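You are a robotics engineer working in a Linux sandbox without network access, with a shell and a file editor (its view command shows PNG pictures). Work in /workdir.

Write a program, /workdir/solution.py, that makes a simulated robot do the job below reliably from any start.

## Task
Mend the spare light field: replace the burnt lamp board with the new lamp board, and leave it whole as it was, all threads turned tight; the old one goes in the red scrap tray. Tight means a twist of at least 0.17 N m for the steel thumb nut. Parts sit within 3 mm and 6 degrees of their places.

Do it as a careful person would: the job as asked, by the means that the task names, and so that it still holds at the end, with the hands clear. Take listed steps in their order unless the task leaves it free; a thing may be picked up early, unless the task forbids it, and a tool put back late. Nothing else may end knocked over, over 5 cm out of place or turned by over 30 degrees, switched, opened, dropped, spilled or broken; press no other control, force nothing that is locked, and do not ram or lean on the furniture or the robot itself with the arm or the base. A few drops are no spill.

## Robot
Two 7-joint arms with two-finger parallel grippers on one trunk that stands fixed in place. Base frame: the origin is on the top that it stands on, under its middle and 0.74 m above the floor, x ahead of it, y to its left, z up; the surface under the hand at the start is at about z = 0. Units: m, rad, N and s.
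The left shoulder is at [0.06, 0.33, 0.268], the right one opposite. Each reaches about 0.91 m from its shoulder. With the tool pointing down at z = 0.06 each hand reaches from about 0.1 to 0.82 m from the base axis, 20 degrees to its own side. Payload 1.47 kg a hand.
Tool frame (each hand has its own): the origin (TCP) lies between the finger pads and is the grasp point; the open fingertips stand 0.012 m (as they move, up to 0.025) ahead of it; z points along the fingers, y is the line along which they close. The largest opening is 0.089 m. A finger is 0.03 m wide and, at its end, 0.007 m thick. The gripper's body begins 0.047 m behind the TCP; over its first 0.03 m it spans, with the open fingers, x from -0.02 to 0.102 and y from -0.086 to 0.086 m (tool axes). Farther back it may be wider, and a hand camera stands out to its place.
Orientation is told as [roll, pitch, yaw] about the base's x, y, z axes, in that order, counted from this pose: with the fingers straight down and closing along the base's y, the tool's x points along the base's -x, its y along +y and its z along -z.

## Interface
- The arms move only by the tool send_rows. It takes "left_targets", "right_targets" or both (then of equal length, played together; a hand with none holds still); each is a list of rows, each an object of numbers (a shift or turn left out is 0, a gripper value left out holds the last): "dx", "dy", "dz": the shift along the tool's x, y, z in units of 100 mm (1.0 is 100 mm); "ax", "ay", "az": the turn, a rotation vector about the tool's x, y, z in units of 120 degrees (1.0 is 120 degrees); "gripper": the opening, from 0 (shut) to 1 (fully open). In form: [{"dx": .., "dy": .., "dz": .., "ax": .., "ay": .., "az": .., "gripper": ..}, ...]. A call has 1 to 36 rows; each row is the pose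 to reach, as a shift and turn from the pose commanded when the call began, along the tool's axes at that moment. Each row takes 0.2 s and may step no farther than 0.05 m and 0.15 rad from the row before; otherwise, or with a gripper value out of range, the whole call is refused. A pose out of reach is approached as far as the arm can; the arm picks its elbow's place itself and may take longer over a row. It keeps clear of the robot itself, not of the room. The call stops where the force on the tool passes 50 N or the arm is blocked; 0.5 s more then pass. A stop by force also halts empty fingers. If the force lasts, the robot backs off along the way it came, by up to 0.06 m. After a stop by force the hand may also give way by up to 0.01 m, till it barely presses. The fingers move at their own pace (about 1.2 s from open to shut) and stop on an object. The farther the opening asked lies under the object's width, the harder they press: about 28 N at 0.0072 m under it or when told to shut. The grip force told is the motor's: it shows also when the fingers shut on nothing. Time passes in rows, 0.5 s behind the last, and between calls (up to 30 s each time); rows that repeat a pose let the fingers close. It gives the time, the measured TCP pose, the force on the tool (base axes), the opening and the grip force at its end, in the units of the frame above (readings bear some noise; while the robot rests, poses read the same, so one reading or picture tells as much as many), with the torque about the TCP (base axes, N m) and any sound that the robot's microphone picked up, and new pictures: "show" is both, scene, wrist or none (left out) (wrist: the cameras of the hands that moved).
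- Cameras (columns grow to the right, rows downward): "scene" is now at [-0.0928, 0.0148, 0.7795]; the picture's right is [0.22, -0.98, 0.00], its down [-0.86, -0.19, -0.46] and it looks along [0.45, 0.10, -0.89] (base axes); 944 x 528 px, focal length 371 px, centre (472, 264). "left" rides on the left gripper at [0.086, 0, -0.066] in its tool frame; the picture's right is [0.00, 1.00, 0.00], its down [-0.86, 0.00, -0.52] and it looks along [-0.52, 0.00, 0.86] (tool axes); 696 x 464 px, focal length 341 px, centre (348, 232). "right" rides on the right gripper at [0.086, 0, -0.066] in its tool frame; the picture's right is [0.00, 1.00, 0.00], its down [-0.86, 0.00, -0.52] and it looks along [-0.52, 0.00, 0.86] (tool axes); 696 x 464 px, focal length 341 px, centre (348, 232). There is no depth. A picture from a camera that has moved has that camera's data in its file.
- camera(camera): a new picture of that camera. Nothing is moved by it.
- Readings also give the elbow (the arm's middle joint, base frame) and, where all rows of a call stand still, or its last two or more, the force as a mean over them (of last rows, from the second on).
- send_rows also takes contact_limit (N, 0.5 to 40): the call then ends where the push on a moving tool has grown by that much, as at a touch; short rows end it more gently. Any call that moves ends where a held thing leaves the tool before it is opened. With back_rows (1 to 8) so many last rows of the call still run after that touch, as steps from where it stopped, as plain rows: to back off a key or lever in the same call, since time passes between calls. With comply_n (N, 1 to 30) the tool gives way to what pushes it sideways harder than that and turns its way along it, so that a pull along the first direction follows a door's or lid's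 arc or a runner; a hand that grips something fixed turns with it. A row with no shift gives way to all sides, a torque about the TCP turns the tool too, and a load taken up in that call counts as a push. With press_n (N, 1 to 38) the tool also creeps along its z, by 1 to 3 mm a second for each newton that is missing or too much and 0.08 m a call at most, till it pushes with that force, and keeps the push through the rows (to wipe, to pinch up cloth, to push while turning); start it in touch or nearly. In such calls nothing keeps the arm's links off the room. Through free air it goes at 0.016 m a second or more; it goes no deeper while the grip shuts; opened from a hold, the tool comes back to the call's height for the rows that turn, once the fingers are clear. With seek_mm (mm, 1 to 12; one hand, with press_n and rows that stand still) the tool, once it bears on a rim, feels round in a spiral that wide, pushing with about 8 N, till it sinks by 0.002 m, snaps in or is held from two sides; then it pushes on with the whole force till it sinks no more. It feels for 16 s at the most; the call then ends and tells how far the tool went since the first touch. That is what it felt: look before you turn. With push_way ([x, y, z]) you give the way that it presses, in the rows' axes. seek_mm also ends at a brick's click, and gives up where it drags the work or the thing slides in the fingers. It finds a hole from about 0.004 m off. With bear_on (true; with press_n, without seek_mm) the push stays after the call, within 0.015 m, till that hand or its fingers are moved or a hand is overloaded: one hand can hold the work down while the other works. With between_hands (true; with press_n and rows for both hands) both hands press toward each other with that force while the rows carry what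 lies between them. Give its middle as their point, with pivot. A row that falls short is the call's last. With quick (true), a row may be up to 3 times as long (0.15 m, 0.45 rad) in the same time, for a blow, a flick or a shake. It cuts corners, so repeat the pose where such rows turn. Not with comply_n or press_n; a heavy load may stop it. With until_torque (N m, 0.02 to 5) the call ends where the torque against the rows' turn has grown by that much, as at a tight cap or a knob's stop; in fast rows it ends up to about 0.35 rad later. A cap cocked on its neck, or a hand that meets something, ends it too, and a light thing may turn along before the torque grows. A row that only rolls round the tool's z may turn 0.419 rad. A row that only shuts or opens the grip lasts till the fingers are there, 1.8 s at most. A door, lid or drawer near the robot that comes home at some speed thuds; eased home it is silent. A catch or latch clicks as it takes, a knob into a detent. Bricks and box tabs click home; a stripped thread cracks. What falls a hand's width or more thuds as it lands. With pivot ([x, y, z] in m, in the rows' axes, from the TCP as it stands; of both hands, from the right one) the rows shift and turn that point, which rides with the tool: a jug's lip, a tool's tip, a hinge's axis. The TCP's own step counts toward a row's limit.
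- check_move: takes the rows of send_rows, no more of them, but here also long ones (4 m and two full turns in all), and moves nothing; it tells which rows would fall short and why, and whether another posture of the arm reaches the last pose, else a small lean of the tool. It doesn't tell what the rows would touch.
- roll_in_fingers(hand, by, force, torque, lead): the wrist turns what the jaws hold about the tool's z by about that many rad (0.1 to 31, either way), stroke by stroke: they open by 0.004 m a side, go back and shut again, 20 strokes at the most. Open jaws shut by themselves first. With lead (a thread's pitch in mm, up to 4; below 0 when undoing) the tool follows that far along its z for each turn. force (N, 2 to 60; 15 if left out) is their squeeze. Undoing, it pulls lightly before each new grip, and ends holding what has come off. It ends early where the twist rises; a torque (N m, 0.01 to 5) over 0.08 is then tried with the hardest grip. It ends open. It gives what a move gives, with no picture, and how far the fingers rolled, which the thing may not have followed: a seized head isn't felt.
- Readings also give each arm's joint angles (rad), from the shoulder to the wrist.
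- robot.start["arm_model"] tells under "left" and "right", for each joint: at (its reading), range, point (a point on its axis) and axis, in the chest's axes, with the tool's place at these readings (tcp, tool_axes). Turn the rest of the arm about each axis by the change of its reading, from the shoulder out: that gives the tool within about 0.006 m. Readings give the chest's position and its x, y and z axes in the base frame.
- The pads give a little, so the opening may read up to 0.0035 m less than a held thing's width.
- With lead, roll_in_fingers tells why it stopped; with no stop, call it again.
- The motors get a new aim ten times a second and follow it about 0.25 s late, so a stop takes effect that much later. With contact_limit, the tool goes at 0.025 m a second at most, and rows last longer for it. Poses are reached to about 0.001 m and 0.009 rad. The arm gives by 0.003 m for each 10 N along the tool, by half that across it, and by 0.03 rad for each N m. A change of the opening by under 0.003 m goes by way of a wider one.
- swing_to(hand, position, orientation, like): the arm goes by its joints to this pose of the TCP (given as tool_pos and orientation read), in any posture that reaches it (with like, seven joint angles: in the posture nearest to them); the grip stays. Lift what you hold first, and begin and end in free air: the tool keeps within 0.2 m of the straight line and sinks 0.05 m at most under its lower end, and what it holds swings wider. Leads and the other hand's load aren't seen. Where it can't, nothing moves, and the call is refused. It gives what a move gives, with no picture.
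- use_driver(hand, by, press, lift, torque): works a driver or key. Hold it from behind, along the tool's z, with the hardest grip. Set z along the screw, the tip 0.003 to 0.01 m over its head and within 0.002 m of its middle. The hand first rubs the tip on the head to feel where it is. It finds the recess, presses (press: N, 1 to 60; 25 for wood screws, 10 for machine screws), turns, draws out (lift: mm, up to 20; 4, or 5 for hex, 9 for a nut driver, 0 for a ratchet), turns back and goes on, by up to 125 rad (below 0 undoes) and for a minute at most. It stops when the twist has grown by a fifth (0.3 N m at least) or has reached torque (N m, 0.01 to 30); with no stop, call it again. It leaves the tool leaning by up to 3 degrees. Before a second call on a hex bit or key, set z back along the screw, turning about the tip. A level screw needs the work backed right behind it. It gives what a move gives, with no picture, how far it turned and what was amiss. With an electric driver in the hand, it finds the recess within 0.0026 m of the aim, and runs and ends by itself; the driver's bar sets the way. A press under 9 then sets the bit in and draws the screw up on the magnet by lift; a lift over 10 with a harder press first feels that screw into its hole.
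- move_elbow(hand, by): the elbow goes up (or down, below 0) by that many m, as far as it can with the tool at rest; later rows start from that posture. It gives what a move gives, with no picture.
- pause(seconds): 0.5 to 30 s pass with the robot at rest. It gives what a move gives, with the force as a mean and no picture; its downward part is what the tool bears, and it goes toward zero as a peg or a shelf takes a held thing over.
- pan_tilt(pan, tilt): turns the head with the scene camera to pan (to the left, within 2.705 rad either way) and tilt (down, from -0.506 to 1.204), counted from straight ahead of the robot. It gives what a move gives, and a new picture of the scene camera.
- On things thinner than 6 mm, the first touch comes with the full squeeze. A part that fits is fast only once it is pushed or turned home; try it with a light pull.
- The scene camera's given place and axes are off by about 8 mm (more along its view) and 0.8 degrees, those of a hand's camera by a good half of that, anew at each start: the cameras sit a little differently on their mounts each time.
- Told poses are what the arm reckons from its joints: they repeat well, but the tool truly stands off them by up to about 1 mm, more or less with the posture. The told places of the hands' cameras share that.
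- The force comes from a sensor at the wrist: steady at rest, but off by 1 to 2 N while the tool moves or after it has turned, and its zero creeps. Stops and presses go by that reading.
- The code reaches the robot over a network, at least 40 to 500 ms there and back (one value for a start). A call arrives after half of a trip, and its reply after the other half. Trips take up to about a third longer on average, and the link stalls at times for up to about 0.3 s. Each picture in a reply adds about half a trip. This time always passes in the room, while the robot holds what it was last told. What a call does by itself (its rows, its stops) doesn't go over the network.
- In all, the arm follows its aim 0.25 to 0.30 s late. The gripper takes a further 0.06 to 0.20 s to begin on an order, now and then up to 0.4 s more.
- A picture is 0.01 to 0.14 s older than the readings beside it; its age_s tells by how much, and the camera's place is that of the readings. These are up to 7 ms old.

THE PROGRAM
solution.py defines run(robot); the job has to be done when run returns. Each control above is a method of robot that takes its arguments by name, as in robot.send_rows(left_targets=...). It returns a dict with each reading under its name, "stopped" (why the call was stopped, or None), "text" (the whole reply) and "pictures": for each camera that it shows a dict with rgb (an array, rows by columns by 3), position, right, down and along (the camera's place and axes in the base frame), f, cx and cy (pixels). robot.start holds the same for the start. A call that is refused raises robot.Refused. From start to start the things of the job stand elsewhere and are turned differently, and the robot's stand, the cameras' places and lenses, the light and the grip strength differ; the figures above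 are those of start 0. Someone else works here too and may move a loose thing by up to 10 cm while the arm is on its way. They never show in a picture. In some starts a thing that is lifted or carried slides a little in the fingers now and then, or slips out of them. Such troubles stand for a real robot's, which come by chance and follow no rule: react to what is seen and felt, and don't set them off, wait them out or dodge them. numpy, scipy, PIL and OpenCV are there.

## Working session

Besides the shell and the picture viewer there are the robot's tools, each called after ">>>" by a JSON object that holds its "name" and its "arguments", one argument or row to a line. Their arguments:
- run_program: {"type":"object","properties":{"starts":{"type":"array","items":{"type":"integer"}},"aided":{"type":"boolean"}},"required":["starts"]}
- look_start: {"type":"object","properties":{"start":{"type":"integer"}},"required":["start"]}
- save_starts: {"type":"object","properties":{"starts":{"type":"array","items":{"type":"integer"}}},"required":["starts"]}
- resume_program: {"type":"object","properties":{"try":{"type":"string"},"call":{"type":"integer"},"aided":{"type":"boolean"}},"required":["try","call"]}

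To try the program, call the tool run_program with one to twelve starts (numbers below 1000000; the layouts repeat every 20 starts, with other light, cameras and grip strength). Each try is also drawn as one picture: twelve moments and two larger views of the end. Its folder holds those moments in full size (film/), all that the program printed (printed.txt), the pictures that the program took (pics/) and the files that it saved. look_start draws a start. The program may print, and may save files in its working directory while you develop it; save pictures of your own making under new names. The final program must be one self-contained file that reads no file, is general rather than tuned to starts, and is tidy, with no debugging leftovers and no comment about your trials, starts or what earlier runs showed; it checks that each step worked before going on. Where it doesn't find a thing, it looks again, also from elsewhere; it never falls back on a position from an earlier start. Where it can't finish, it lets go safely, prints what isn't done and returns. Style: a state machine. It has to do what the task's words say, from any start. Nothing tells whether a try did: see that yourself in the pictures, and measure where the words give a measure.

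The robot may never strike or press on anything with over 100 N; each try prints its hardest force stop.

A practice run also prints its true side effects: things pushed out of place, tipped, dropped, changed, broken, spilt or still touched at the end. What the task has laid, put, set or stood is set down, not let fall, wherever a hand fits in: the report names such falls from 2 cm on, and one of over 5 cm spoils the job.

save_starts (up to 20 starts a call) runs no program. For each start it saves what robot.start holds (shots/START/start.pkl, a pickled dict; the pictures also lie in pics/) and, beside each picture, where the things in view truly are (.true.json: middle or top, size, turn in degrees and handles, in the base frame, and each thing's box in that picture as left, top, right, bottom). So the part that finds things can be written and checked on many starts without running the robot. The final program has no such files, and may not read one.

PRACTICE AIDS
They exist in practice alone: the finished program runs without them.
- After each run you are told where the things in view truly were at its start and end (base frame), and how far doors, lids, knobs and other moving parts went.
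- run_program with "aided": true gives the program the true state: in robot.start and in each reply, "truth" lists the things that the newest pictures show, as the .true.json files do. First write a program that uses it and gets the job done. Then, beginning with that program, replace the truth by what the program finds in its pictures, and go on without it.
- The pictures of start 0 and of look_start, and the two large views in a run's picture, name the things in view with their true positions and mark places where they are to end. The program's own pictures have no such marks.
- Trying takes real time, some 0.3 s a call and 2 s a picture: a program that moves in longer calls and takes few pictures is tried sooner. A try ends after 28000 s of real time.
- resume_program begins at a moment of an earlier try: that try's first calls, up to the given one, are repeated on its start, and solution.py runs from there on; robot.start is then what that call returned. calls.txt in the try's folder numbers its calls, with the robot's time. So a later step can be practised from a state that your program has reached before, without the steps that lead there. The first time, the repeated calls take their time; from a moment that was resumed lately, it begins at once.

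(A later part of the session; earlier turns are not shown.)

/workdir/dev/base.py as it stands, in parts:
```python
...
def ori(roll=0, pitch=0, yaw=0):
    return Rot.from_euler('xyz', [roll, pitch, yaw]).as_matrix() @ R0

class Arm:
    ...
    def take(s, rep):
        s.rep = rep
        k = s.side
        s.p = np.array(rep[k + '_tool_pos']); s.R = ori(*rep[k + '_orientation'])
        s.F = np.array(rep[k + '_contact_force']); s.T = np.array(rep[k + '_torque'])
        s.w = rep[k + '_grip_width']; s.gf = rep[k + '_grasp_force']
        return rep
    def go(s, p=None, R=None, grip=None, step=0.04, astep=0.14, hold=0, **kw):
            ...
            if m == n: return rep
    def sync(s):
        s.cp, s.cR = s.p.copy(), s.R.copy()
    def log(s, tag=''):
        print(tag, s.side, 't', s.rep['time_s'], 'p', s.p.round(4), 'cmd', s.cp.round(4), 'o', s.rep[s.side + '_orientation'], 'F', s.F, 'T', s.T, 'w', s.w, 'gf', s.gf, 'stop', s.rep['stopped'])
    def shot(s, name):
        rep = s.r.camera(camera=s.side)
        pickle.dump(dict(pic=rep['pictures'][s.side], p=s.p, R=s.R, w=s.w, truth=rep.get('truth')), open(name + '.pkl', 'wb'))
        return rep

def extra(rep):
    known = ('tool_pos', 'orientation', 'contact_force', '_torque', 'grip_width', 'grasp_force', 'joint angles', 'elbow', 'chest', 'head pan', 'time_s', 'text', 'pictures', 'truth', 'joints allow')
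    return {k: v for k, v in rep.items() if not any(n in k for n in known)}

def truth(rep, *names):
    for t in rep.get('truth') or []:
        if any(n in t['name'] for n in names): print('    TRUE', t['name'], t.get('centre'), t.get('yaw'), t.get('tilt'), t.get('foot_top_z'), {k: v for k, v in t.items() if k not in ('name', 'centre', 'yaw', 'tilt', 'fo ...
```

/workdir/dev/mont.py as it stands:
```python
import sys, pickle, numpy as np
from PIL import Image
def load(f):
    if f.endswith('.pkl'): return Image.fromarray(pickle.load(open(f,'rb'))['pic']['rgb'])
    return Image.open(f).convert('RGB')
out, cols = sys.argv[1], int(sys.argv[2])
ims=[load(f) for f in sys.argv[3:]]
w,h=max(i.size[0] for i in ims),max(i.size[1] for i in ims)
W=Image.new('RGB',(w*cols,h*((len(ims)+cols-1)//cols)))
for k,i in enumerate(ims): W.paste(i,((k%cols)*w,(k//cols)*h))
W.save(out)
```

View /workdir/pics/a.png

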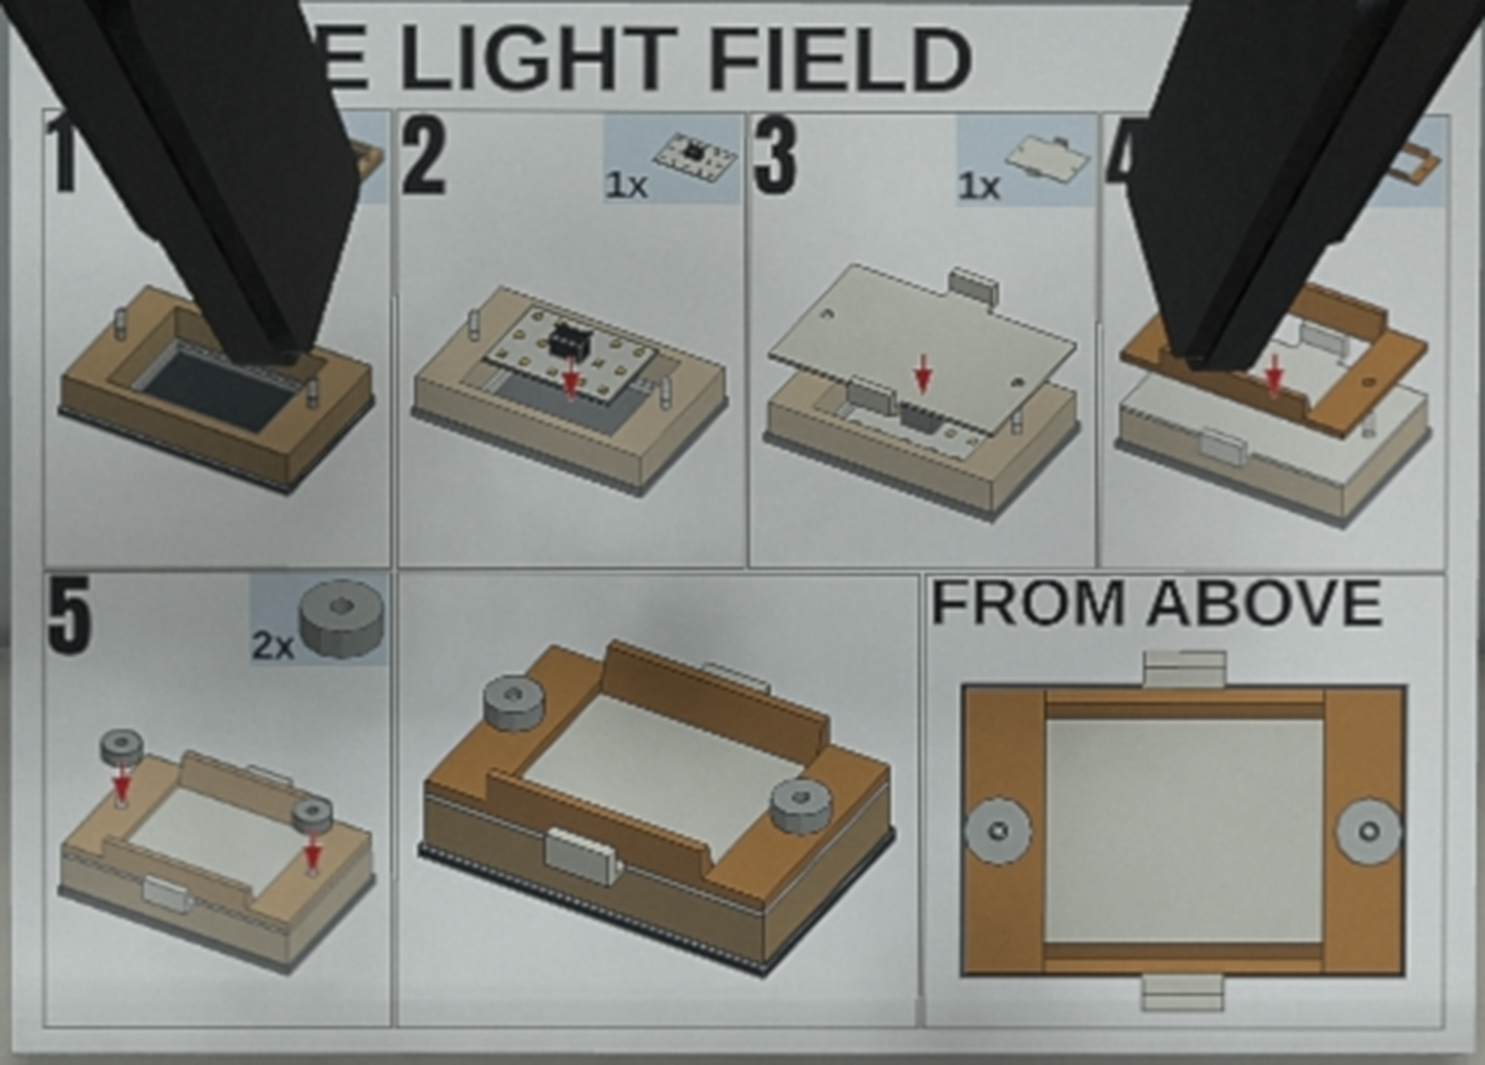

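```bash
cd /workdir && python3 - <<'EOF'
s=open('dev/base.py').read()
s=s.replace("'stop', s.rep['stopped'])","'stop', (s.rep['stopped'] or '')[:70])").replace("'cmd', s.cp.round(4), ","").replace("print(tag, s.side, 't'","print(tag, 't'")
s=s.replace("    def sync(s):","""    def fine(s, p, R, **kw):
        p = np.array(p, float)
        s.go(p, R, **kw)
        for i in range(3):
            s.sync()
            if np.linalg.norm(s.p - p) < 0.0003 and Rot.from_matrix(s.R.T @ R).magnitude() < 0.004: break
            s.go(p, R)
        s.sync()
    def sync(s):""")
open('dev/base.py','w').write(s)
EOF
cat > dev/e3.py <<'EOF'

def run(robot):
    L = Arm(robot, 'left')
    c = np.array([0.238, 0.045, 0])
    Y = ori(0, 0, math.pi / 2)
    V = ori(0, 0.54, math.pi / 2)
    def top(name, q, z=0.16):
        L.go([q[0], q[1] + 0.04, z], V, hold=1); r = L.shot(name); return r
    L.go(L.p + [0, 0, 0.02]); L.log('lift')
    L.fine(c + [0, 0.068, 0.11], Y); L.log(); truth(L.shot('nutheld'), 'nut')
    L.go(c + [0.10, -0.06, 0.11], Y)
    L.go(c + [0.10, -0.06, 0.045], Y)
    L.go(c + [0.10, -0.06, 0.030], Y, step=0.001, contact_limit=3); L.log('down')
    L.go(grip=0.04, hold=2); L.go(c + [0.10, -0.06, 0.11], Y)
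    L.fine(c + [0, -0.068, 0.11], Y)
    L.fine(c + [0, -0.068, 0.077], Y); L.log()
    for i in range(3):
        r = L.take(robot.roll_in_fingers(hand='left', by=-31, lead=-1.0)); L.sync(); L.log('roll'); print(extra(r))
        if L.w < 0.027: break
    L.go(L.p + [0, 0, 0.02]); L.log('lift')
    L.fine(c + [0, -0.068, 0.11], Y); L.log(); truth(L.shot('nutheld2'), 'nut')
    L.go(c + [0.16, -0.06, 0.11], Y)
    L.go(c + [0.16, -0.06, 0.045], Y)
    L.go(c + [0.16, -0.06, 0.030], Y, step=0.001, contact_limit=3); L.log('down')
    L.go(grip=0.04, hold=2); L.go(c + [0.16, -0.06, 0.11], Y)
    truth(top('nuts', c + [0.13, -0.06, 0], 0.10), 'nut')
    top('frame_on', c, 0.12)
    g = np.array([0.0495, -0.034, 0])
    L.fine(c + g + [0, 0, 0.11], Y, grip=0.02); L.shot('frame_pre')
    L.go(c + g + [0, 0, 0.077], Y, contact_limit=4); L.log('at rib')
    L.go(grip=0, hold=3); L.log('gripped'); L.shot('frame_grip')
    L.go(c + g + [0, 0, 0.105], Y, step=0.004); L.log('lifted'); truth(L.shot('frame_held'), 'frame')
    q = c + [0, 0.19, 0]
    L.go(q + g + [0, 0, 0.105], Y, step=0.02); L.go(q + g + [0, 0, 0.045], Y, step=0.02); truth(L.shot('frame_held2'), 'frame')
    L.go(q + g + [0, 0, 0.03], Y, step=0.001, contact_limit=3); L.log('down')
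    L.go(grip=0.02, hold=2); L.go(q + g + [0, 0, 0.11], Y)
    L.go(grip=0.089)
    truth(top('frame_off', q, 0.11), 'frame')
    top('pane_on', c, 0.12)
    g = np.array([0.063, 0, 0])
    L.fine(c + g + [0, 0, 0.11], Y, grip=0.02); L.shot('pane_pre')
    L.go(c + g + [0, 0, 0.0705], Y, contact_limit=4); L.log('at tab')
    L.go(grip=0, hold=3); L.log('gripped'); L.shot('pane_grip')
    L.go(c + g + [0, 0, 0.105], Y, step=0.004); L.log('lifted'); truth(L.shot('pane_held'), 'pane')
    q = c + [0.125, -0.18, 0]
    L.go(q + g + [0, 0, 0.105], Y, step=0.02); L.go(q + g + [0, 0, 0.05], Y, step=0.02); truth(L.shot('pane_held2'), 'pane')
    L.go(q + g + [0, 0, 0.03], Y, step=0.001, contact_limit=3); L.log('down')
    L.go(grip=0.02, hold=2); L.go(q + g + [0, 0, 0.11], Y)
    L.go(grip=0.089)
    truth(top('pane_off', q, 0.11), 'pane')
    truth(top('burnt_in', c, 0.11), 'lamp')
    L.go(c + [0, 0, 0.09], Y); L.shot('burnt_in2')
    L.go(c + [0, 0, 0.09], ori()); L.shot('burnt_in3')
EOF
cat dev/base.py dev/e3.py > solution.py
```

```text
(no output)
```

>>> {"name": "resume_program", "arguments": {
  "try": "003_start0",
  "call": 22,
  "aided": true
}}

```text
start 0: the program ran to its end; ended at 451 s after 79 calls; force stops 1, the hardest at 61 N; side effects: none; picture: runs/004_start0/film.png
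truly, at the start (base frame, m): light field housing middle [0.238, 0.045, 0.036], turned -90.0 degrees; new lamp board middle [0.394, 0.263, 0.018], turned -56.0 degrees; opal pane middle [0.238, 0.045, 0.049], turned -90.0 degrees; wooden field frame middle [0.238, 0.045, 0.054], turned -90.0 degrees; steel thumb nut middle [0.238, 0.113, 0.057], turned -90.0 degrees; steel thumb nut middle [0.238, -0.023, 0.057], turned -90.0 degrees; scrap tray top [0.225, -0.155, 0.013], turned 90.0 degrees; light field leaflet middle [0.573, 0.098, 0.133], turned -90.0 degrees; red scrap tray middle [0.225, -0.155, 0.02], turned -90.0 degrees; repair kit board middle [0.3, 0.045, 0.005], turned -90.0 degrees
truly, at the end (base frame, m): light field housing middle [0.246, 0.24, 0.036], turned -91.0 degrees; new lamp board middle [0.394, 0.263, 0.018], turned -56.0 degrees; opal pane middle [0.246, 0.24, 0.049], turned -91.0 degrees; wooden field frame middle [0.246, 0.24, 0.054], turned -91.0 degrees; steel thumb nut middle [0.398, -0.015, 0.016], turned 75.0 degrees; steel thumb nut middle [0.246, 0.172, 0.057], turned -90.0 degrees; scrap tray top [0.225, -0.155, 0.013], turned 90.0 degrees; repair kit board middle [0.3, 0.045, 0.005], turned -90.0 degrees; red scrap tray middle [0.225, -0.155, 0.02], turned -90.0 degrees; light field leaflet middle [0.573, 0.098, 0.133], turned -90.0 degrees; calculator middle [0.575, -0.575, 0.01], turned -82.0 degrees
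 and is still held
{'stopped': 'it has come off its thread and is still held', 'fingers rolled': -4.381, 'strokes': 5}
lift t 362.4 p [0.2367 0.1196 0.1047] o [0.002, -0.037, -2.15] F [-0.4 -0.4 -0.8] T [ 0.04 -0.12 -0.02] w 0.0245 gf 28.0 stop 
 t 367.1 p [ 0.238  -0.0232  0.1099] o [-0.002, 0.0, 1.572] F [ 0.  -0.2 -0.8] T [ 0.03 -0.05 -0.02] w 0.0245 gf 27.7 stop 
    TRUE steel thumb nut [0.238, -0.023, 0.094] 78.0 2 [0.086, 0.102] {}
    TRUE steel thumb nut [0.239, -0.017, 0.057] -89.0 0 [0.05, 0.064] {}
down t 374.1 p [ 0.3976 -0.0152  0.0336] o [-0.002, 0.0, 1.572] F [-0.1  0.1  0.6] T [0.01 0.01 0.  ] w 0.0245 gf 27.6 stop stopped in row 14 (left hand): the force on the tool changed by as muc
    TRUE steel thumb nut [0.398, -0.015, 0.016] 75.0 0 [0.009, 0.023] {}
    TRUE steel thumb nut [0.239, -0.017, 0.057] -89.0 0 [0.05, 0.064] {}
at rib t 388.9 p [0.288  0.0115 0.0779] o [-0.006, -0.004, 1.57] F [ 0.  -0.1 -0.1] T [0.01 0.   0.  ] w 0.0199 gf 0.2 stop 
gripped t 390.9 p [0.2862 0.0114 0.0772] o [0.001, -0.005, 1.578] F [-5.2  2.2  3.9] T [-0.01  0.16  0.31] w 0.0079 gf 27.5 stop 
lifted t 393.8 p [0.2864 0.012  0.1026] o [-0.004, -0.004, 1.576] F [-2.   0.5 -8.8] T [-0.03 -0.03  0.16] w 0.0077 gf 28.0 stop 
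    TRUE wooden field frame [0.241, 0.051, 0.066] -90.0 15 [0.043, 0.09] {}
    TRUE wooden field frame [0.246, 0.24, 0.054] -91.0 0 [0.044, 0.065] {}
down t 400.7 p [0.293  0.1991 0.0752] o [-0.002, 0.0, 1.558] F [ 0.6 -0.2 -4.4] T [-0.01  0.09  0.14] w 0.0084 gf 27.4 stop stopped in row 4 (left hand): the force on the tool changed by as much
    TRUE wooden field frame [0.246, 0.24, 0.054] -91.0 0 [0.044, 0.064] {}
at tab t 419.3 p [0.3014 0.046  0.0708] o [0.0, -0.002, 1.573] F [-0.1 -0.5  0.1] T [ 0.08 -0.01  0.  ] w 0.0199 gf 0.1 stop 
gripped t 421.3 p [0.3012 0.0459 0.0709] o [0.0, -0.002, 1.573] F [-0.2 -0.1  0. ] T [ 0.01 -0.02  0.  ] w 0.0 gf 22.8 stop 
lifted t 424.4 p [0.3014 0.0455 0.1048] o [0.0, 0.0, 1.573] F [-0.2 -0.2  0.1] T [ 0.02 -0.03  0.  ] w 0.0 gf 22.6 stop 
    TRUE opal pane [0.246, 0.24, 0.049] -91.0 0 [0.041, 0.057] {}
    TRUE opal pane [0.246, 0.24, 0.049] -91.0 0 [0.041, 0.057] {}
down t 435.0 p [ 0.4268 -0.1334  0.0328] o [0.0, -0.002, 1.571] F [-0.2  0.1  0.6] T [-0.01 -0.02  0.  ] w 0.0 gf 21.9 stop stopped in row 20 (left hand): the force on the tool changed by as muc
    TRUE opal pane [0.246, 0.24, 0.049] -91.0 0 [0.041, 0.057] {}
    TRUE new lamp board [0.394, 0.263, 0.018] -56.0 0 [0.009, 0.027] {}
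```

```bash
cd /workdir; cut -c1-200 runs/004_start0/printed.txt | head -12; tail -5 runs/003_start0/calls.txt
```

```text
lift t 234.6 p [0.2377 0.1141 0.1095] o [-0.023, -0.002, -0.534] F [ 0.5 -0.1 -0.1] T [0.01 0.11 0.01] w 0.0247 gf 28.0 stop 
 t 239.5 p [0.2381 0.1132 0.1091] o [-0.017, 0.003, 0.054] F [0.3 0.2 0. ] T [-0.02  0.11  0.02] w 0.0247 gf 28.2 stop 
    TRUE steel thumb nut [0.238, 0.113, 0.088] -179.0 2 [0.081, 0.096] {}
    TRUE steel thumb nut [0.238, -0.023, 0.057] -90.0 0 [0.05, 0.064] {}
down t 244.7 p [0.2391 0.1128 0.075 ] o [-0.02, 0.007, 0.047] F [ 0.1 -0.4  0.3] T [ 0.03  0.03 -0.02] w 0.0247 gf 27.6 stop stopped in row 8 (left hand): the force on the tool changed by as much
 t 255.9 p [0.2385 0.1216 0.076 ] o [-0.019, 0.012, 0.077] F [-1.4 -5.3 -2.4] T [-0.01  0.02 -0.03] w 0.0403 gf 2.5 stop 
roll t 313.8 p [0.2371 0.1191 0.0779] o [-0.031, 0.018, -0.216] F [ 0.   0.  -0.5] T [ 0.    0.   -0.01] w 0.0367 gf 0.0 stop it turns too hard, or the strokes slip, at about 0.52 N m
{'stopped': 'it turns too hard, or the strokes slip, at about 0.52 N m', 'left_mean force': [0.22, 0.04, -0.5], 'right_mean force': [-0.01, -0.15, -0.06], 'fingers rolled': -5.271, 'strokes': 7}
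roll t 361.4 p [0.2371 0.1197 0.0838] o [0.0, -0.037, -2.148] F [-0.1 -0.5 -1.1] T [ 0.07 -0.08 -0.02] w 0.0245 gf 27.9 stop it has come off its thread and is still held
{'stopped': 'it has come off its thread and is still held', 'fingers rolled': -4.381, 'strokes': 5}
lift t 362.4 p [0.2367 0.1196 0.1047] o [0.002, -0.037, -2.15] F [-0.4 -0.4 -0.8] T [ 0.04 -0.12 -0.02] w 0.0245 gf 28.0 stop 
 t 367.1 p [ 0.238  -0.0232  0.1099] o [-0.002, 0.0, 1.572] F [ 0.  -0.2 -0.8] T [ 0.03 -0.05 -0.02] w 0.0245 gf 27.7 stop 
19 180.7 s camera
20 214.8 s roll_in_fingers
21 215.1 s camera
22 233.6 s roll_in_fingers
23 233.8 s camera
```

```bash
cd /workdir && cat > dev/base.py <<'EOF'
import math, pickle, time
import numpy as np
import cv2
from scipy.spatial.transform import Rotation as Rot

R0 = np.diag([-1.0, 1.0, -1.0])

def ori(roll=0, pitch=0, yaw=0):
    return Rot.from_euler('xyz', [roll, pitch, yaw]).as_matrix() @ R0

class Arm:
    def __init__(s, robot, side):
        s.r, s.side = robot, side
        s.n = 0
        s.take(robot.start)
    def take(s, rep):
        s.rep = rep
        k = s.side
        s.p = np.array(rep[k + '_tool_pos']); s.o = np.array(rep[k + '_orientation'], float); s.R = ori(*s.o)
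        s.q = rep[k + '_joint angles']
        mid = s.q[6] + 2.0 if k == 'left' else -s.q[6] - 2.3
        s.o[2] += 2 * math.pi * round((mid - s.o[2]) / (2 * math.pi))
        s.F = np.array(rep[k + '_contact_force']); s.T = np.array(rep[k + '_torque'])
        s.w = rep[k + '_grip_width']; s.gf = rep[k + '_grasp_force']
        return rep
    def go(s, p=None, o=None, grip=None, step=0.04, astep=0.14, hold=0, **kw):
        p = s.p if p is None else np.array(p, float)
        o = s.o if o is None else np.array(o, float)
        while True:
            n = max(1, math.ceil(np.linalg.norm(p - s.p) / step), math.ceil(np.linalg.norm(o - s.o) / astep))
            m = min(n, 36 - hold)
            rows = []
            for i in list(range(1, m + 1)) + [m] * hold:
                a = s.R.T @ (p - s.p) * i / n * 10
                b = Rot.from_matrix(s.R.T @ ori(*(s.o + (o - s.o) * i / n))).as_rotvec() / (2 * math.pi / 3)
                row = dict(dx=a[0], dy=a[1], dz=a[2], ax=b[0], ay=b[1], az=b[2])
                row = {k: float(v) for k, v in row.items()}
                if grip is not None: row['gripper'] = float(min(1, max(0, grip / 0.089)))
                rows.append(row)
            rep = s.take(s.r.send_rows(**{s.side + '_targets': rows}, **kw))
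            if rep['stopped']:
                if 'as much as was asked' not in rep['stopped']:
                    s.log('STOP'); print(extra(rep))
                    if s.side == 'left': truth(s.shot('stop'), ''); truth(s.r.camera(camera='scene'), 'nut', 'lamp', 'pane', 'frame'); raise SystemError
                return rep
            if m == n: return rep
    def spin(s, by, dz=0, astep=0.4, **kw):
        n = math.ceil(abs(by) / astep)
        rows = [dict(az=by * i / n / (2 * math.pi / 3), dz=dz * 10 * i / n) for i in range(1, n + 1)]
        return s.take(s.r.send_rows(**{s.side + '_targets': rows}, **kw))
    def grip(s, w):
        return s.take(s.r.send_rows(**{s.side + '_targets': [dict(gripper=w / 0.089)]}))
    def fine(s, p, o, **kw):
        s.go(p, o, **kw)
        for i in range(3):
            if np.linalg.norm(s.p - p) < 0.0003 and np.linalg.norm(s.o - o) < 0.004: break
            s.go(p, o)
    def log(s, tag=''):
        print(tag, 't', s.rep['time_s'], 'p', s.p.round(4), 'o', s.o.round(3), 'q7', s.q[6], 'F', s.F, 'T', s.T, 'w', s.w, 'gf', s.gf, (s.rep['stopped'] or '')[:60])
    def shot(s, name):
        rep = s.r.camera(camera=s.side)
        pickle.dump(dict(pic=rep['pictures'][s.side], p=s.p, R=s.R, w=s.w, truth=rep.get('truth')), open('%02d_%s.pkl' % (s.n, name), 'wb'))
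        s.n += 1
        return rep

def extra(rep):
    known = ('tool_pos', 'orientation', 'contact_force', '_torque', 'grip_width', 'grasp_force', 'joint angles', 'elbow', 'chest', 'head pan', 'time_s', 'text', 'pictures', 'truth', 'joints allow', 'right_', 'stopped in')
    return {k: v for k, v in rep.items() if not any(n in k for n in known)}

def truth(rep, *names):
    out = []
    for t in rep.get('truth') or []:
        if any(n in t['name'] for n in names):
            print('    TRUE', t['name'], t.get('centre'), t.get('yaw'), t.get('tilt'), t.get('foot_top_z'))
            out.append(t)
    return out
EOF
cat > dev/e4.py <<'EOF'

def run(robot):
    try: job(robot)
    except SystemError: pass

def job(robot):
    L, Rr = Arm(robot, 'left'), Arm(robot, 'right')
    Rr.go([0.30, -0.5, 0.3], [0, 0, 0])
    c = np.array(truth(robot.start, 'housing')[0]['centre']); c[2] = 0
    H = math.pi / 2
    Y = [0, 0, H]
    V = [0, 0.54, H]
    def top(name, q, z=0.16):
        L.go([q[0], q[1] + 0.04, z], V, hold=1); return L.shot(name)
    L.go(c + [0.06, 0.04, 0.3], V); L.shot('high')
    for yaw, pitch in ((0, 0.2), (H, 0.54), (H, 0), (math.pi, 0.2), (4.4, 0.2)):
        L.go(c + [0, 0, 0.11], [0, pitch, yaw], hold=1); L.shot('cal'); L.log('cal')
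    park = [c + [0.10, -0.08, 0], c + [0.16, -0.08, 0]]
    for k, u in enumerate((0.068, -0.068)):
        n = c + [0, u, 0]
        L.go(n + [0, 0, 0.11], [0, 0, 3 * H], grip=0.036)
        L.fine(n + [0, 0, 0.0775], [0, 0, 3 * H]); L.log('at nut')
        for i in range(7):
            L.grip(0.0); L.log('  grip')
            L.spin(-10 * math.pi / 6 * -1 * -1 * -1 * -1, 0) if False else None
            break
        L.grip(0.036)
        L.spin(2 * math.pi * 10 / 12); L.log('wound')
        for i in range(8):
            L.fine(n + [0, 0, 0.0775 + i * 0.00083], [0, 0, 3 * H - 2 * math.pi * 10 / 12])
            L.grip(0.0); L.log('  grip')
            try:
                L.spin(-2 * math.pi * 10 / 12, -0.00083)
            except robot.Refused as e:
                print('refused', e); L.spin(-2 * math.pi * 10 / 12)
            L.log('  spun')
            if i >= 6: truth(L.shot('spun'), 'nut', 'housing')
            if i == 7: break
            L.grip(0.036)
            L.spin(2 * math.pi * 10 / 12)
        L.go(L.p + [0, 0, 0.012], step=0.001, contact_limit=3); L.log('pull')
        if L.rep['stopped']:
            r = L.take(robot.roll_in_fingers(hand='left', by=-12, lead=-1.0)); L.log('roll'); print(extra(r))
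        L.go(L.p + [0, 0, 0.012])
        L.fine(n + [0, 0, 0.11], Y); L.log(); truth(L.shot('nutheld'), 'nut', 'housing')
        L.go(park[k] + [0, 0, 0.11], Y)
        L.go(park[k] + [0, 0, 0.045], Y)
        L.go(park[k] + [0, 0, 0.030], Y, step=0.001, contact_limit=3); L.log('down')
        L.grip(0.04); L.go(park[k] + [0, 0, 0.11], Y)
    truth(top('nuts', c + [0.13, -0.08, 0], 0.08), 'nut')
    truth(top('frame_on', c, 0.12), 'housing')
    g = np.array([0.0485, -0.034, 0])
    L.fine(c + g + [0, 0, 0.10], Y, grip=0.02); L.shot('frame_pre')
    L.go(c + g + [0, 0, 0.077], Y, contact_limit=4); L.log('at rib')
    L.grip(0); L.log('gripped'); L.shot('frame_grip')
    L.go(L.p + [0, 0, 0.03], step=0.002, contact_limit=4); L.log('lifted'); truth(L.shot('frame_held'), 'frame')
    q = c + [0, 0.19, 0]
    L.go(q + g + [0, 0, 0.105], Y, step=0.02); L.go(q + g + [0, 0, 0.05], Y, step=0.02); truth(L.shot('frame_held2'), 'frame')
    L.go(q + g + [0, 0, 0.03], Y, step=0.001, contact_limit=3); L.log('down')
    L.grip(0.02); L.go(q + g + [0, 0, 0.11], Y)
    L.grip(0.089)
    truth(top('frame_off', q, 0.11), 'frame')
    top('pane_on', c, 0.12)
    g = np.array([0.063, 0, 0])
    L.fine(c + g + [0, 0, 0.10], Y, grip=0.02); L.shot('pane_pre')
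    L.go(c + g + [0, 0, 0.0705], Y, contact_limit=4); L.log('at tab')
    L.grip(0); L.log('gripped'); L.shot('pane_grip')
    L.go(L.p + [0, 0, 0.035], step=0.002, contact_limit=4); L.log('lifted'); truth(L.shot('pane_held'), 'pane')
    q = c + [0.125, -0.195, 0]
    L.go(q + g + [0, 0, 0.105], Y, step=0.02); L.go(q + g + [0, 0, 0.05], Y, step=0.02); truth(L.shot('pane_held2'), 'pane')
    L.go(q + g + [0, 0, 0.03], Y, step=0.001, contact_limit=3); L.log('down')
    L.grip(0.02); L.go(q + g + [0, 0, 0.11], Y)
    L.grip(0.089)
    truth(top('pane_off', q, 0.11), 'pane')
    b = truth(top('burnt_in', c, 0.11), 'burnt')[0]; print(b)
    L.go(c + [0, 0, 0.09], [0, 0, 0]); L.shot('burnt_in3')
    L.go(c + [0, 0, 0.09], Y); L.shot('burnt_in2')
    L.go(c + [0, 0, 0.10], Y, grip=0.026, hold=4)
    bp = np.array(b['centre']); bp[2] = b['foot_top_z'][0] + 0.004 + 0.025
    L.fine([bp[0], bp[1], 0.07], Y)
    L.go(bp, Y, contact_limit=4); L.log('at block')
    L.grip(0); L.log('gripped')
    L.go(L.p + [0, 0, 0.06], step=0.004, contact_limit=6); L.log('lifted'); truth(L.shot('burnt_held'), 'burnt')
    t = c + [-0.013, -0.2, 0]
    L.go(t + [0, 0, 0.105], Y, step=0.02); L.go(t + [0, 0, 0.055], Y, step=0.02)
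    L.go(t + [0, 0, 0.03], Y, step=0.001, contact_limit=3); L.log('down')
    L.grip(0.026); L.go(t + [0, 0, 0.11], Y); L.grip(0.089)
    truth(top('tray', t, 0.11), 'burnt')
    truth(top('empty', c, 0.10), 'housing')
    L.go(c + [0, 0, 0.085], [0, 0, 0]); L.shot('empty2')
    L.go(c + [0, 0, 0.085], Y); L.shot('empty3')
    L.go(c + [0, 0, 0.11], Y)
EOF
python3 - <<'EOF'
s=open('/workdir/dev/e4.py').read()
a=s.index("        for i in range(7):"); b=s.index("        L.spin(2 * math.pi * 10 / 12); L.log('wound')")
open('/workdir/dev/e4.py','w').write(s[:a]+s[b:])
EOF
cat dev/base.py dev/e4.py > solution.py
```

```text
(no output)
```

>>> {"name": "run_program", "arguments": {
  "starts": [0],
  "aided": true
}}

```text
start 0: the program ran to its end; ended at 435 s after 251 calls; force stops 0; side effects: none; picture: runs/005_start0/film.png
truly, at the start (base frame, m): light field housing middle [0.238, 0.045, 0.036], turned -90.0 degrees; new lamp board middle [0.394, 0.263, 0.018], turned -56.0 degrees; opal pane middle [0.238, 0.045, 0.049], turned -90.0 degrees; wooden field frame middle [0.238, 0.045, 0.054], turned -90.0 degrees; steel thumb nut middle [0.238, 0.113, 0.057], turned -90.0 degrees; steel thumb nut middle [0.238, -0.023, 0.057], turned -90.0 degrees; scrap tray top [0.225, -0.155, 0.013], turned 90.0 degrees; light field leaflet middle [0.573, 0.098, 0.133], turned -90.0 degrees; red scrap tray middle [0.225, -0.155, 0.02], turned -90.0 degrees; repair kit board middle [0.3, 0.045, 0.005], turned -90.0 degrees
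truly, at the end (base frame, m): light field housing middle [0.238, 0.045, 0.036], turned -90.0 degrees; new lamp board middle [0.394, 0.263, 0.018], turned -56.0 degrees; opal pane middle [0.363, -0.15, 0.017], turned -90.0 degrees; wooden field frame middle [0.239, 0.235, 0.019], turned -90.0 degrees; steel thumb nut middle [0.338, -0.036, 0.016], turned -36.0 degrees; steel thumb nut middle [0.398, -0.035, 0.016], turned -37.0 degrees; burnt lamp board middle [0.226, -0.157, 0.022], turned -90.0 degrees; scrap tray top [0.225, -0.155, 0.013], turned 90.0 degrees; repair kit board middle [0.3, 0.045, 0.005], turned -90.0 degrees; red scrap tray middle [0.225, -0.155, 0.02], turned -90.0 degrees; light field leaflet middle [0.573, 0.098, 0.133], turned -90.0 degrees; calculator middle [0.575, -0.575, 0.01], turned -82.0 degrees
197 gf 0.1 
gripped t 330.8 p [0.2864 0.0109 0.0769] o [0.    0.003 1.569] q7 -0.597 F [0.  0.1 0.2] T [-0.01  0.04  0.02] w 0.0079 gf 27.9 
lifted t 335.0 p [0.2865 0.0109 0.1068] o [-0.003  0.003  1.569] q7 -0.749 F [ 0.   0.2 -0.5] T [-0.04 -0.03  0.  ] w 0.0077 gf 28.2 
    TRUE wooden field frame [0.239, 0.045, 0.079] -90.0 5 [0.064, 0.094]
    TRUE wooden field frame [0.239, 0.235, 0.023] -90.0 5 [0.009, 0.038]
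down t 343.0 p [0.2867 0.2013 0.0424] o [0.005 0.004 1.569] q7 -1.368 F [ 0.1 -0.3  0.7] T [-0.02  0.04  0.02] w 0.0077 gf 27.7 stopped in row 11 (left hand): the force on the tool changed
    TRUE wooden field frame [0.239, 0.235, 0.019] -90.0 0 [0.009, 0.029]
at tab t 360.9 p [0.3006 0.0449 0.0698] o [0.007 0.002 1.564] q7 -0.063 F [-0.1 -0.1  0.3] T [ 0.   -0.01  0.01] w 0.0204 gf 0.1 
gripped t 362.6 p [0.3011 0.045  0.0699] o [0.007 0.002 1.567] q7 -0.059 F [1.7 0.2 0.4] T [-0.02 -0.06  0.12] w 0.006 gf 27.7 
lifted t 367.4 p [0.3006 0.0453 0.1056] o [7.000e-03 1.000e-03 1.564e+00] q7 -0.098 F [ 0.1  0.  -0.9] T [-0.01 -0.02  0.  ] w 0.006 gf 27.5 
    TRUE opal pane [0.237, 0.045, 0.085] -90.0 0 [0.076, 0.093]
    TRUE opal pane [0.363, -0.149, 0.029] -90.0 1 [0.02, 0.038]
down t 377.6 p [ 0.4261 -0.1496  0.0372] o [0.    0.002 1.571] q7 -1.051 F [ 0.4 -0.5  0.2] T [0.06 0.03 0.01] w 0.006 gf 27.4 stopped in row 16 (left hand): the force on the tool changed
    TRUE opal pane [0.363, -0.15, 0.017] -90.0 0 [0.009, 0.025]
    TRUE burnt lamp board [0.238, 0.045, 0.026] -90.0 0 [0.017, 0.035]
{'name': 'burnt lamp board', 'centre': [0.238, 0.045, 0.026], 'size': [0.09, 0.062, 0.018], 'yaw': -90.0, 'tilt': 0, 'foot_top_z': [0.017, 0.035]}
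at block t 402.5 p [0.2381 0.0457 0.0459] o [0.004 0.002 1.572] q7 -0.564 F [ 0.1  0.2 -0.1] T [-0.03  0.01  0.  ] w 0.0257 gf 0.1 
gripped t 404.0 p [0.2381 0.0457 0.046 ] o [0.004 0.002 1.575] q7 -0.564 F [ 0.  -0.3  0.2] T [ 0.01 -0.02  0.  ] w 0.0139 gf 28.3 
lifted t 407.8 p [0.2379 0.0453 0.1067] o [0.003 0.002 1.572] q7 -0.541 F [ 0.2  0.2 -0.7] T [-0.03  0.03  0.  ] w 0.0139 gf 28.1 
    TRUE burnt lamp board [0.238, 0.044, 0.086] -90.0 0 [0.077, 0.095]
down t 416.9 p [ 0.2254 -0.1556  0.0421] o [-1.000e-03  2.000e-03  1.572e+00] q7 -0.312 F [-0.1  0.2  0.3] T [-0.08  0.01  0.  ] w 0.0139 gf 28.1 stopped in row 17 (left hand): the force on the tool changed
    TRUE burnt lamp board [0.226, -0.157, 0.022] -90.0 0 [0.013, 0.031]
    TRUE light field housing [0.238, 0.045, 0.036] -90.0 0 [0.009, 0.062]
```

```bash
cd /workdir && cut -c1-170 runs/005_start0/printed.txt | sed -n '2,36p'; ls runs/005_start0/*.pkl | xargs -n1 basename | tr '\n' ' '; cd runs/005_start0;  python3 ../../dev/mont.py /workdir/pics/a.png 3 *nutheld.pkl *_nuts.pkl *frame_on.pkl *frame_held.pkl *pane_on.pkl *pane_held.pkl *pane_off.pkl *burnt_in.pkl *burnt_held.pkl *empty.pkl *empty3.pkl
```

```text
cal t 11.1 p [0.2388 0.0444 0.1107] o [-0.002  0.197 -0.002] q7 -2.168 F [0.  0.1 0.1] T [0.   0.01 0.01] w 0.0888 gf 0.0 
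cal t 14.9 p [0.2381 0.0458 0.1091] o [0.005 0.539 1.578] q7 -1.087 F [-0.3  0.1  0.1] T [-0.02 -0.09  0.01] w 0.0888 gf 0.1 
cal t 17.1 p [0.2372 0.0449 0.1105] o [-3.000e-03 -1.000e-03  1.569e+00] q7 -0.532 F [-0.1 -0.5  0. ] T [ 0.08 -0.07 -0.01] w 0.0888 gf 0.1 
cal t 20.9 p [0.2385 0.0443 0.1099] o [0.005 0.204 3.143] q7 1.197 F [-0.3 -0.5 -0.2] T [ 0.06 -0.13  0.  ] w 0.0888 gf 0.0 
cal t 24.2 p [0.2384 0.0447 0.1102] o [-3.000e-03  2.020e-01  4.396e+00] q7 2.375 F [-0.1  0.  -0.3] T [-0.01 -0.07 -0.02] w 0.0888 gf 0.0 
at nut t 30.8 p [0.239  0.1137 0.0777] o [-3.000e-03 -2.000e-03  4.714e+00] q7 2.279 F [ 0.  -0.1 -0.1] T [ 0.01 -0.06 -0.01] w 0.0355 gf 0.0 
wound t 34.4 p [0.2384 0.1128 0.0776] o [-0.002 -0.002 -0.524] q7 -2.496 F [0.2 0.1 0. ] T [-0.01  0.05  0.  ] w 0.0355 gf 0.1 
  grip t 40.2 p [0.2385 0.1132 0.0775] o [-0.002  0.    -0.522] q7 -2.494 F [ 1.3  1.8 -0.2] T [-0.02  0.05  0.04] w 0.024 gf 27.7 
  spun t 43.9 p [0.2377 0.1124 0.0781] o [-2.000e-03  0.000e+00  4.714e+00] q7 2.283 F [-4.6  0.1  0.7] T [ 0.02 -0.09 -0.04] w 0.0233 gf 27.8 
  grip t 55.3 p [0.2381 0.1132 0.0791] o [ 0.    -0.005 -0.515] q7 -2.482 F [1.5 2.6 0.6] T [0.01 0.01 0.02] w 0.0247 gf 27.7 
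  spun t 59.0 p [0.2376 0.1127 0.0796] o [-2.000e-03  2.000e-03  4.717e+00] q7 2.271 F [-0.3 -0.1  0.8] T [ 0.04 -0.18 -0.02] w 0.0247 gf 27.9 
  grip t 70.1 p [0.2375 0.1137 0.0786] o [ 0.002  0.    -0.526] q7 -2.489 F [0.2 2.5 0. ] T [0.   0.02 0.03] w 0.0247 gf 27.8 
  spun t 73.7 p [0.2378 0.1134 0.0793] o [-2.000e-03  4.000e-03  4.719e+00] q7 2.279 F [-0.6  2.3  1.3] T [ 0.04 -0.09 -0.04] w 0.0247 gf 28.1 
  grip t 84.5 p [0.2386 0.1128 0.0802] o [ 0.007  0.003 -0.523] q7 -2.482 F [0.4 0.3 0.4] T [-0.01  0.02  0.03] w 0.0233 gf 27.8 
  spun t 88.2 p [0.2377 0.112  0.081 ] o [-2.00e-03  3.00e-03  4.71e+00] q7 2.278 F [-2.9 -1.2  1. ] T [-0.02  0.12 -0.03] w 0.0233 gf 27.7 
  grip t 99.0 p [0.2375 0.1135 0.0809] o [ 0.003 -0.002 -0.529] q7 -2.48 F [0.5 0.5 0.3] T [-0.01  0.05  0.  ] w 0.0247 gf 27.6 
  spun t 102.7 p [0.2377 0.1136 0.0816] o [ 2.00e-03 -5.00e-03  4.71e+00] q7 2.258 F [-0.5 -1.1  0.6] T [ 0.02 -0.06 -0.03] w 0.0245 gf 27.9 
  grip t 113.5 p [0.2381 0.1135 0.0817] o [-0.004  0.    -0.53 ] q7 -2.498 F [0.  0.2 0.4] T [-0.07  0.09  0.  ] w 0.0247 gf 27.8 
  spun t 117.2 p [0.2376 0.1131 0.0825] o [0.    0.    4.711] q7 2.264 F [-0.3 -0.6  0. ] T [ 0.04 -0.06  0.  ] w 0.0247 gf 28.0 
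  grip t 128.5 p [0.2388 0.1131 0.083 ] o [-0.002  0.    -0.522] q7 -2.484 F [1.7 2.5 0.5] T [0.03 0.07 0.03] w 0.0233 gf 28.0 
  spun t 132.2 p [0.2378 0.1122 0.084 ] o [-3.000e-03  0.000e+00  4.721e+00] q7 2.274 F [-3.3 -0.8  0.7] T [ 0.01  0.   -0.03] w 0.0233 gf 28.0 
    TRUE light field housing [0.238, 0.045, 0.036] -90.0 0 [0.009, 0.062]
    TRUE steel thumb nut [0.238, 0.113, 0.063] -156.0 0 [0.056, 0.07]
    TRUE steel thumb nut [0.238, -0.023, 0.057] -90.0 0 [0.05, 0.064]
  grip t 143.3 p [0.2384 0.1132 0.0833] o [-0.005  0.002 -0.524] q7 -2.496 F [ 0.  -0.6  0.2] T [0.   0.07 0.01] w 0.0247 gf 28.3 
  spun t 147.0 p [0.238  0.1127 0.0847] o [-2.000e-03  2.000e-03  4.717e+00] q7 2.283 F [-0.5 -0.9 -0.3] T [ 0.08  0.02 -0.01] w 0.0247 gf 27.6 
    TRUE light field housing [0.238, 0.045, 0.036] -90.0 0 [0.009, 0.062]
    TRUE steel thumb nut [0.238, 0.113, 0.064] 144.0 0 [0.057, 0.071]
    TRUE steel thumb nut [0.238, -0.023, 0.057] -90.0 0 [0.05, 0.064]
pull t 150.6 p [0.2383 0.1129 0.0963] o [0.000e+00 2.000e-03 4.714e+00] q7 2.276 F [ 0.   0.3 -0.5] T [-0.04  0.01  0.  ] w 0.0247 gf 27.7 
 t 160.2 p [0.2388 0.1132 0.1102] o [ 0.005 -0.008  1.573] q7 -0.574 F [ 0.  -0.1 -0.3] T [0.02 0.   0.01] w 0.0247 gf 28.4 
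    TRUE light field housing [0.238, 0.045, 0.036] -90.0 0 [0.009, 0.062]
    TRUE steel thumb nut [0.239, 0.113, 0.09] -36.0 1 [0.083, 0.097]
    TRUE steel thumb nut [0.238, -0.023, 0.057] -90.0 0 [0.05, 0.064]
down t 166.8 p [ 0.3377 -0.0355  0.0362] o [ 0.004 -0.002  1.571] q7 -0.757 F [0.2 0.2 0.4] T [0.   0.03 0.  ] w 0.0247 gf 27.7 stopped in row 11 (left hand): the force o
00_high.pkl 01_cal.pkl 02_cal.pkl 03_cal.pkl 04_cal.pkl 05_cal.pkl 06_spun.pkl 07_spun.pkl 08_nutheld.pkl 09_spun.pkl 10_spun.pkl 11_nutheld.pkl 12_nuts.pkl 13_frame_on.pkl 14_frame_pre.pkl 15_frame_grip.pkl 16_frame_held.pkl 17_frame_held2.pkl 18_frame_off.pkl 19_pane_on.pkl 20_pane_pre.pkl 21_pane_grip.pkl 22_pane_held.pkl 23_pane_held2.pkl 24_pane_off.pkl 25_burnt_in.pkl 26_burnt_in3.pkl 27_burnt_in2.pkl 28_burnt_held.pkl 29_tray.pkl 30_empty.pkl 31_empty2.pkl 32_empty3.pkl 
```

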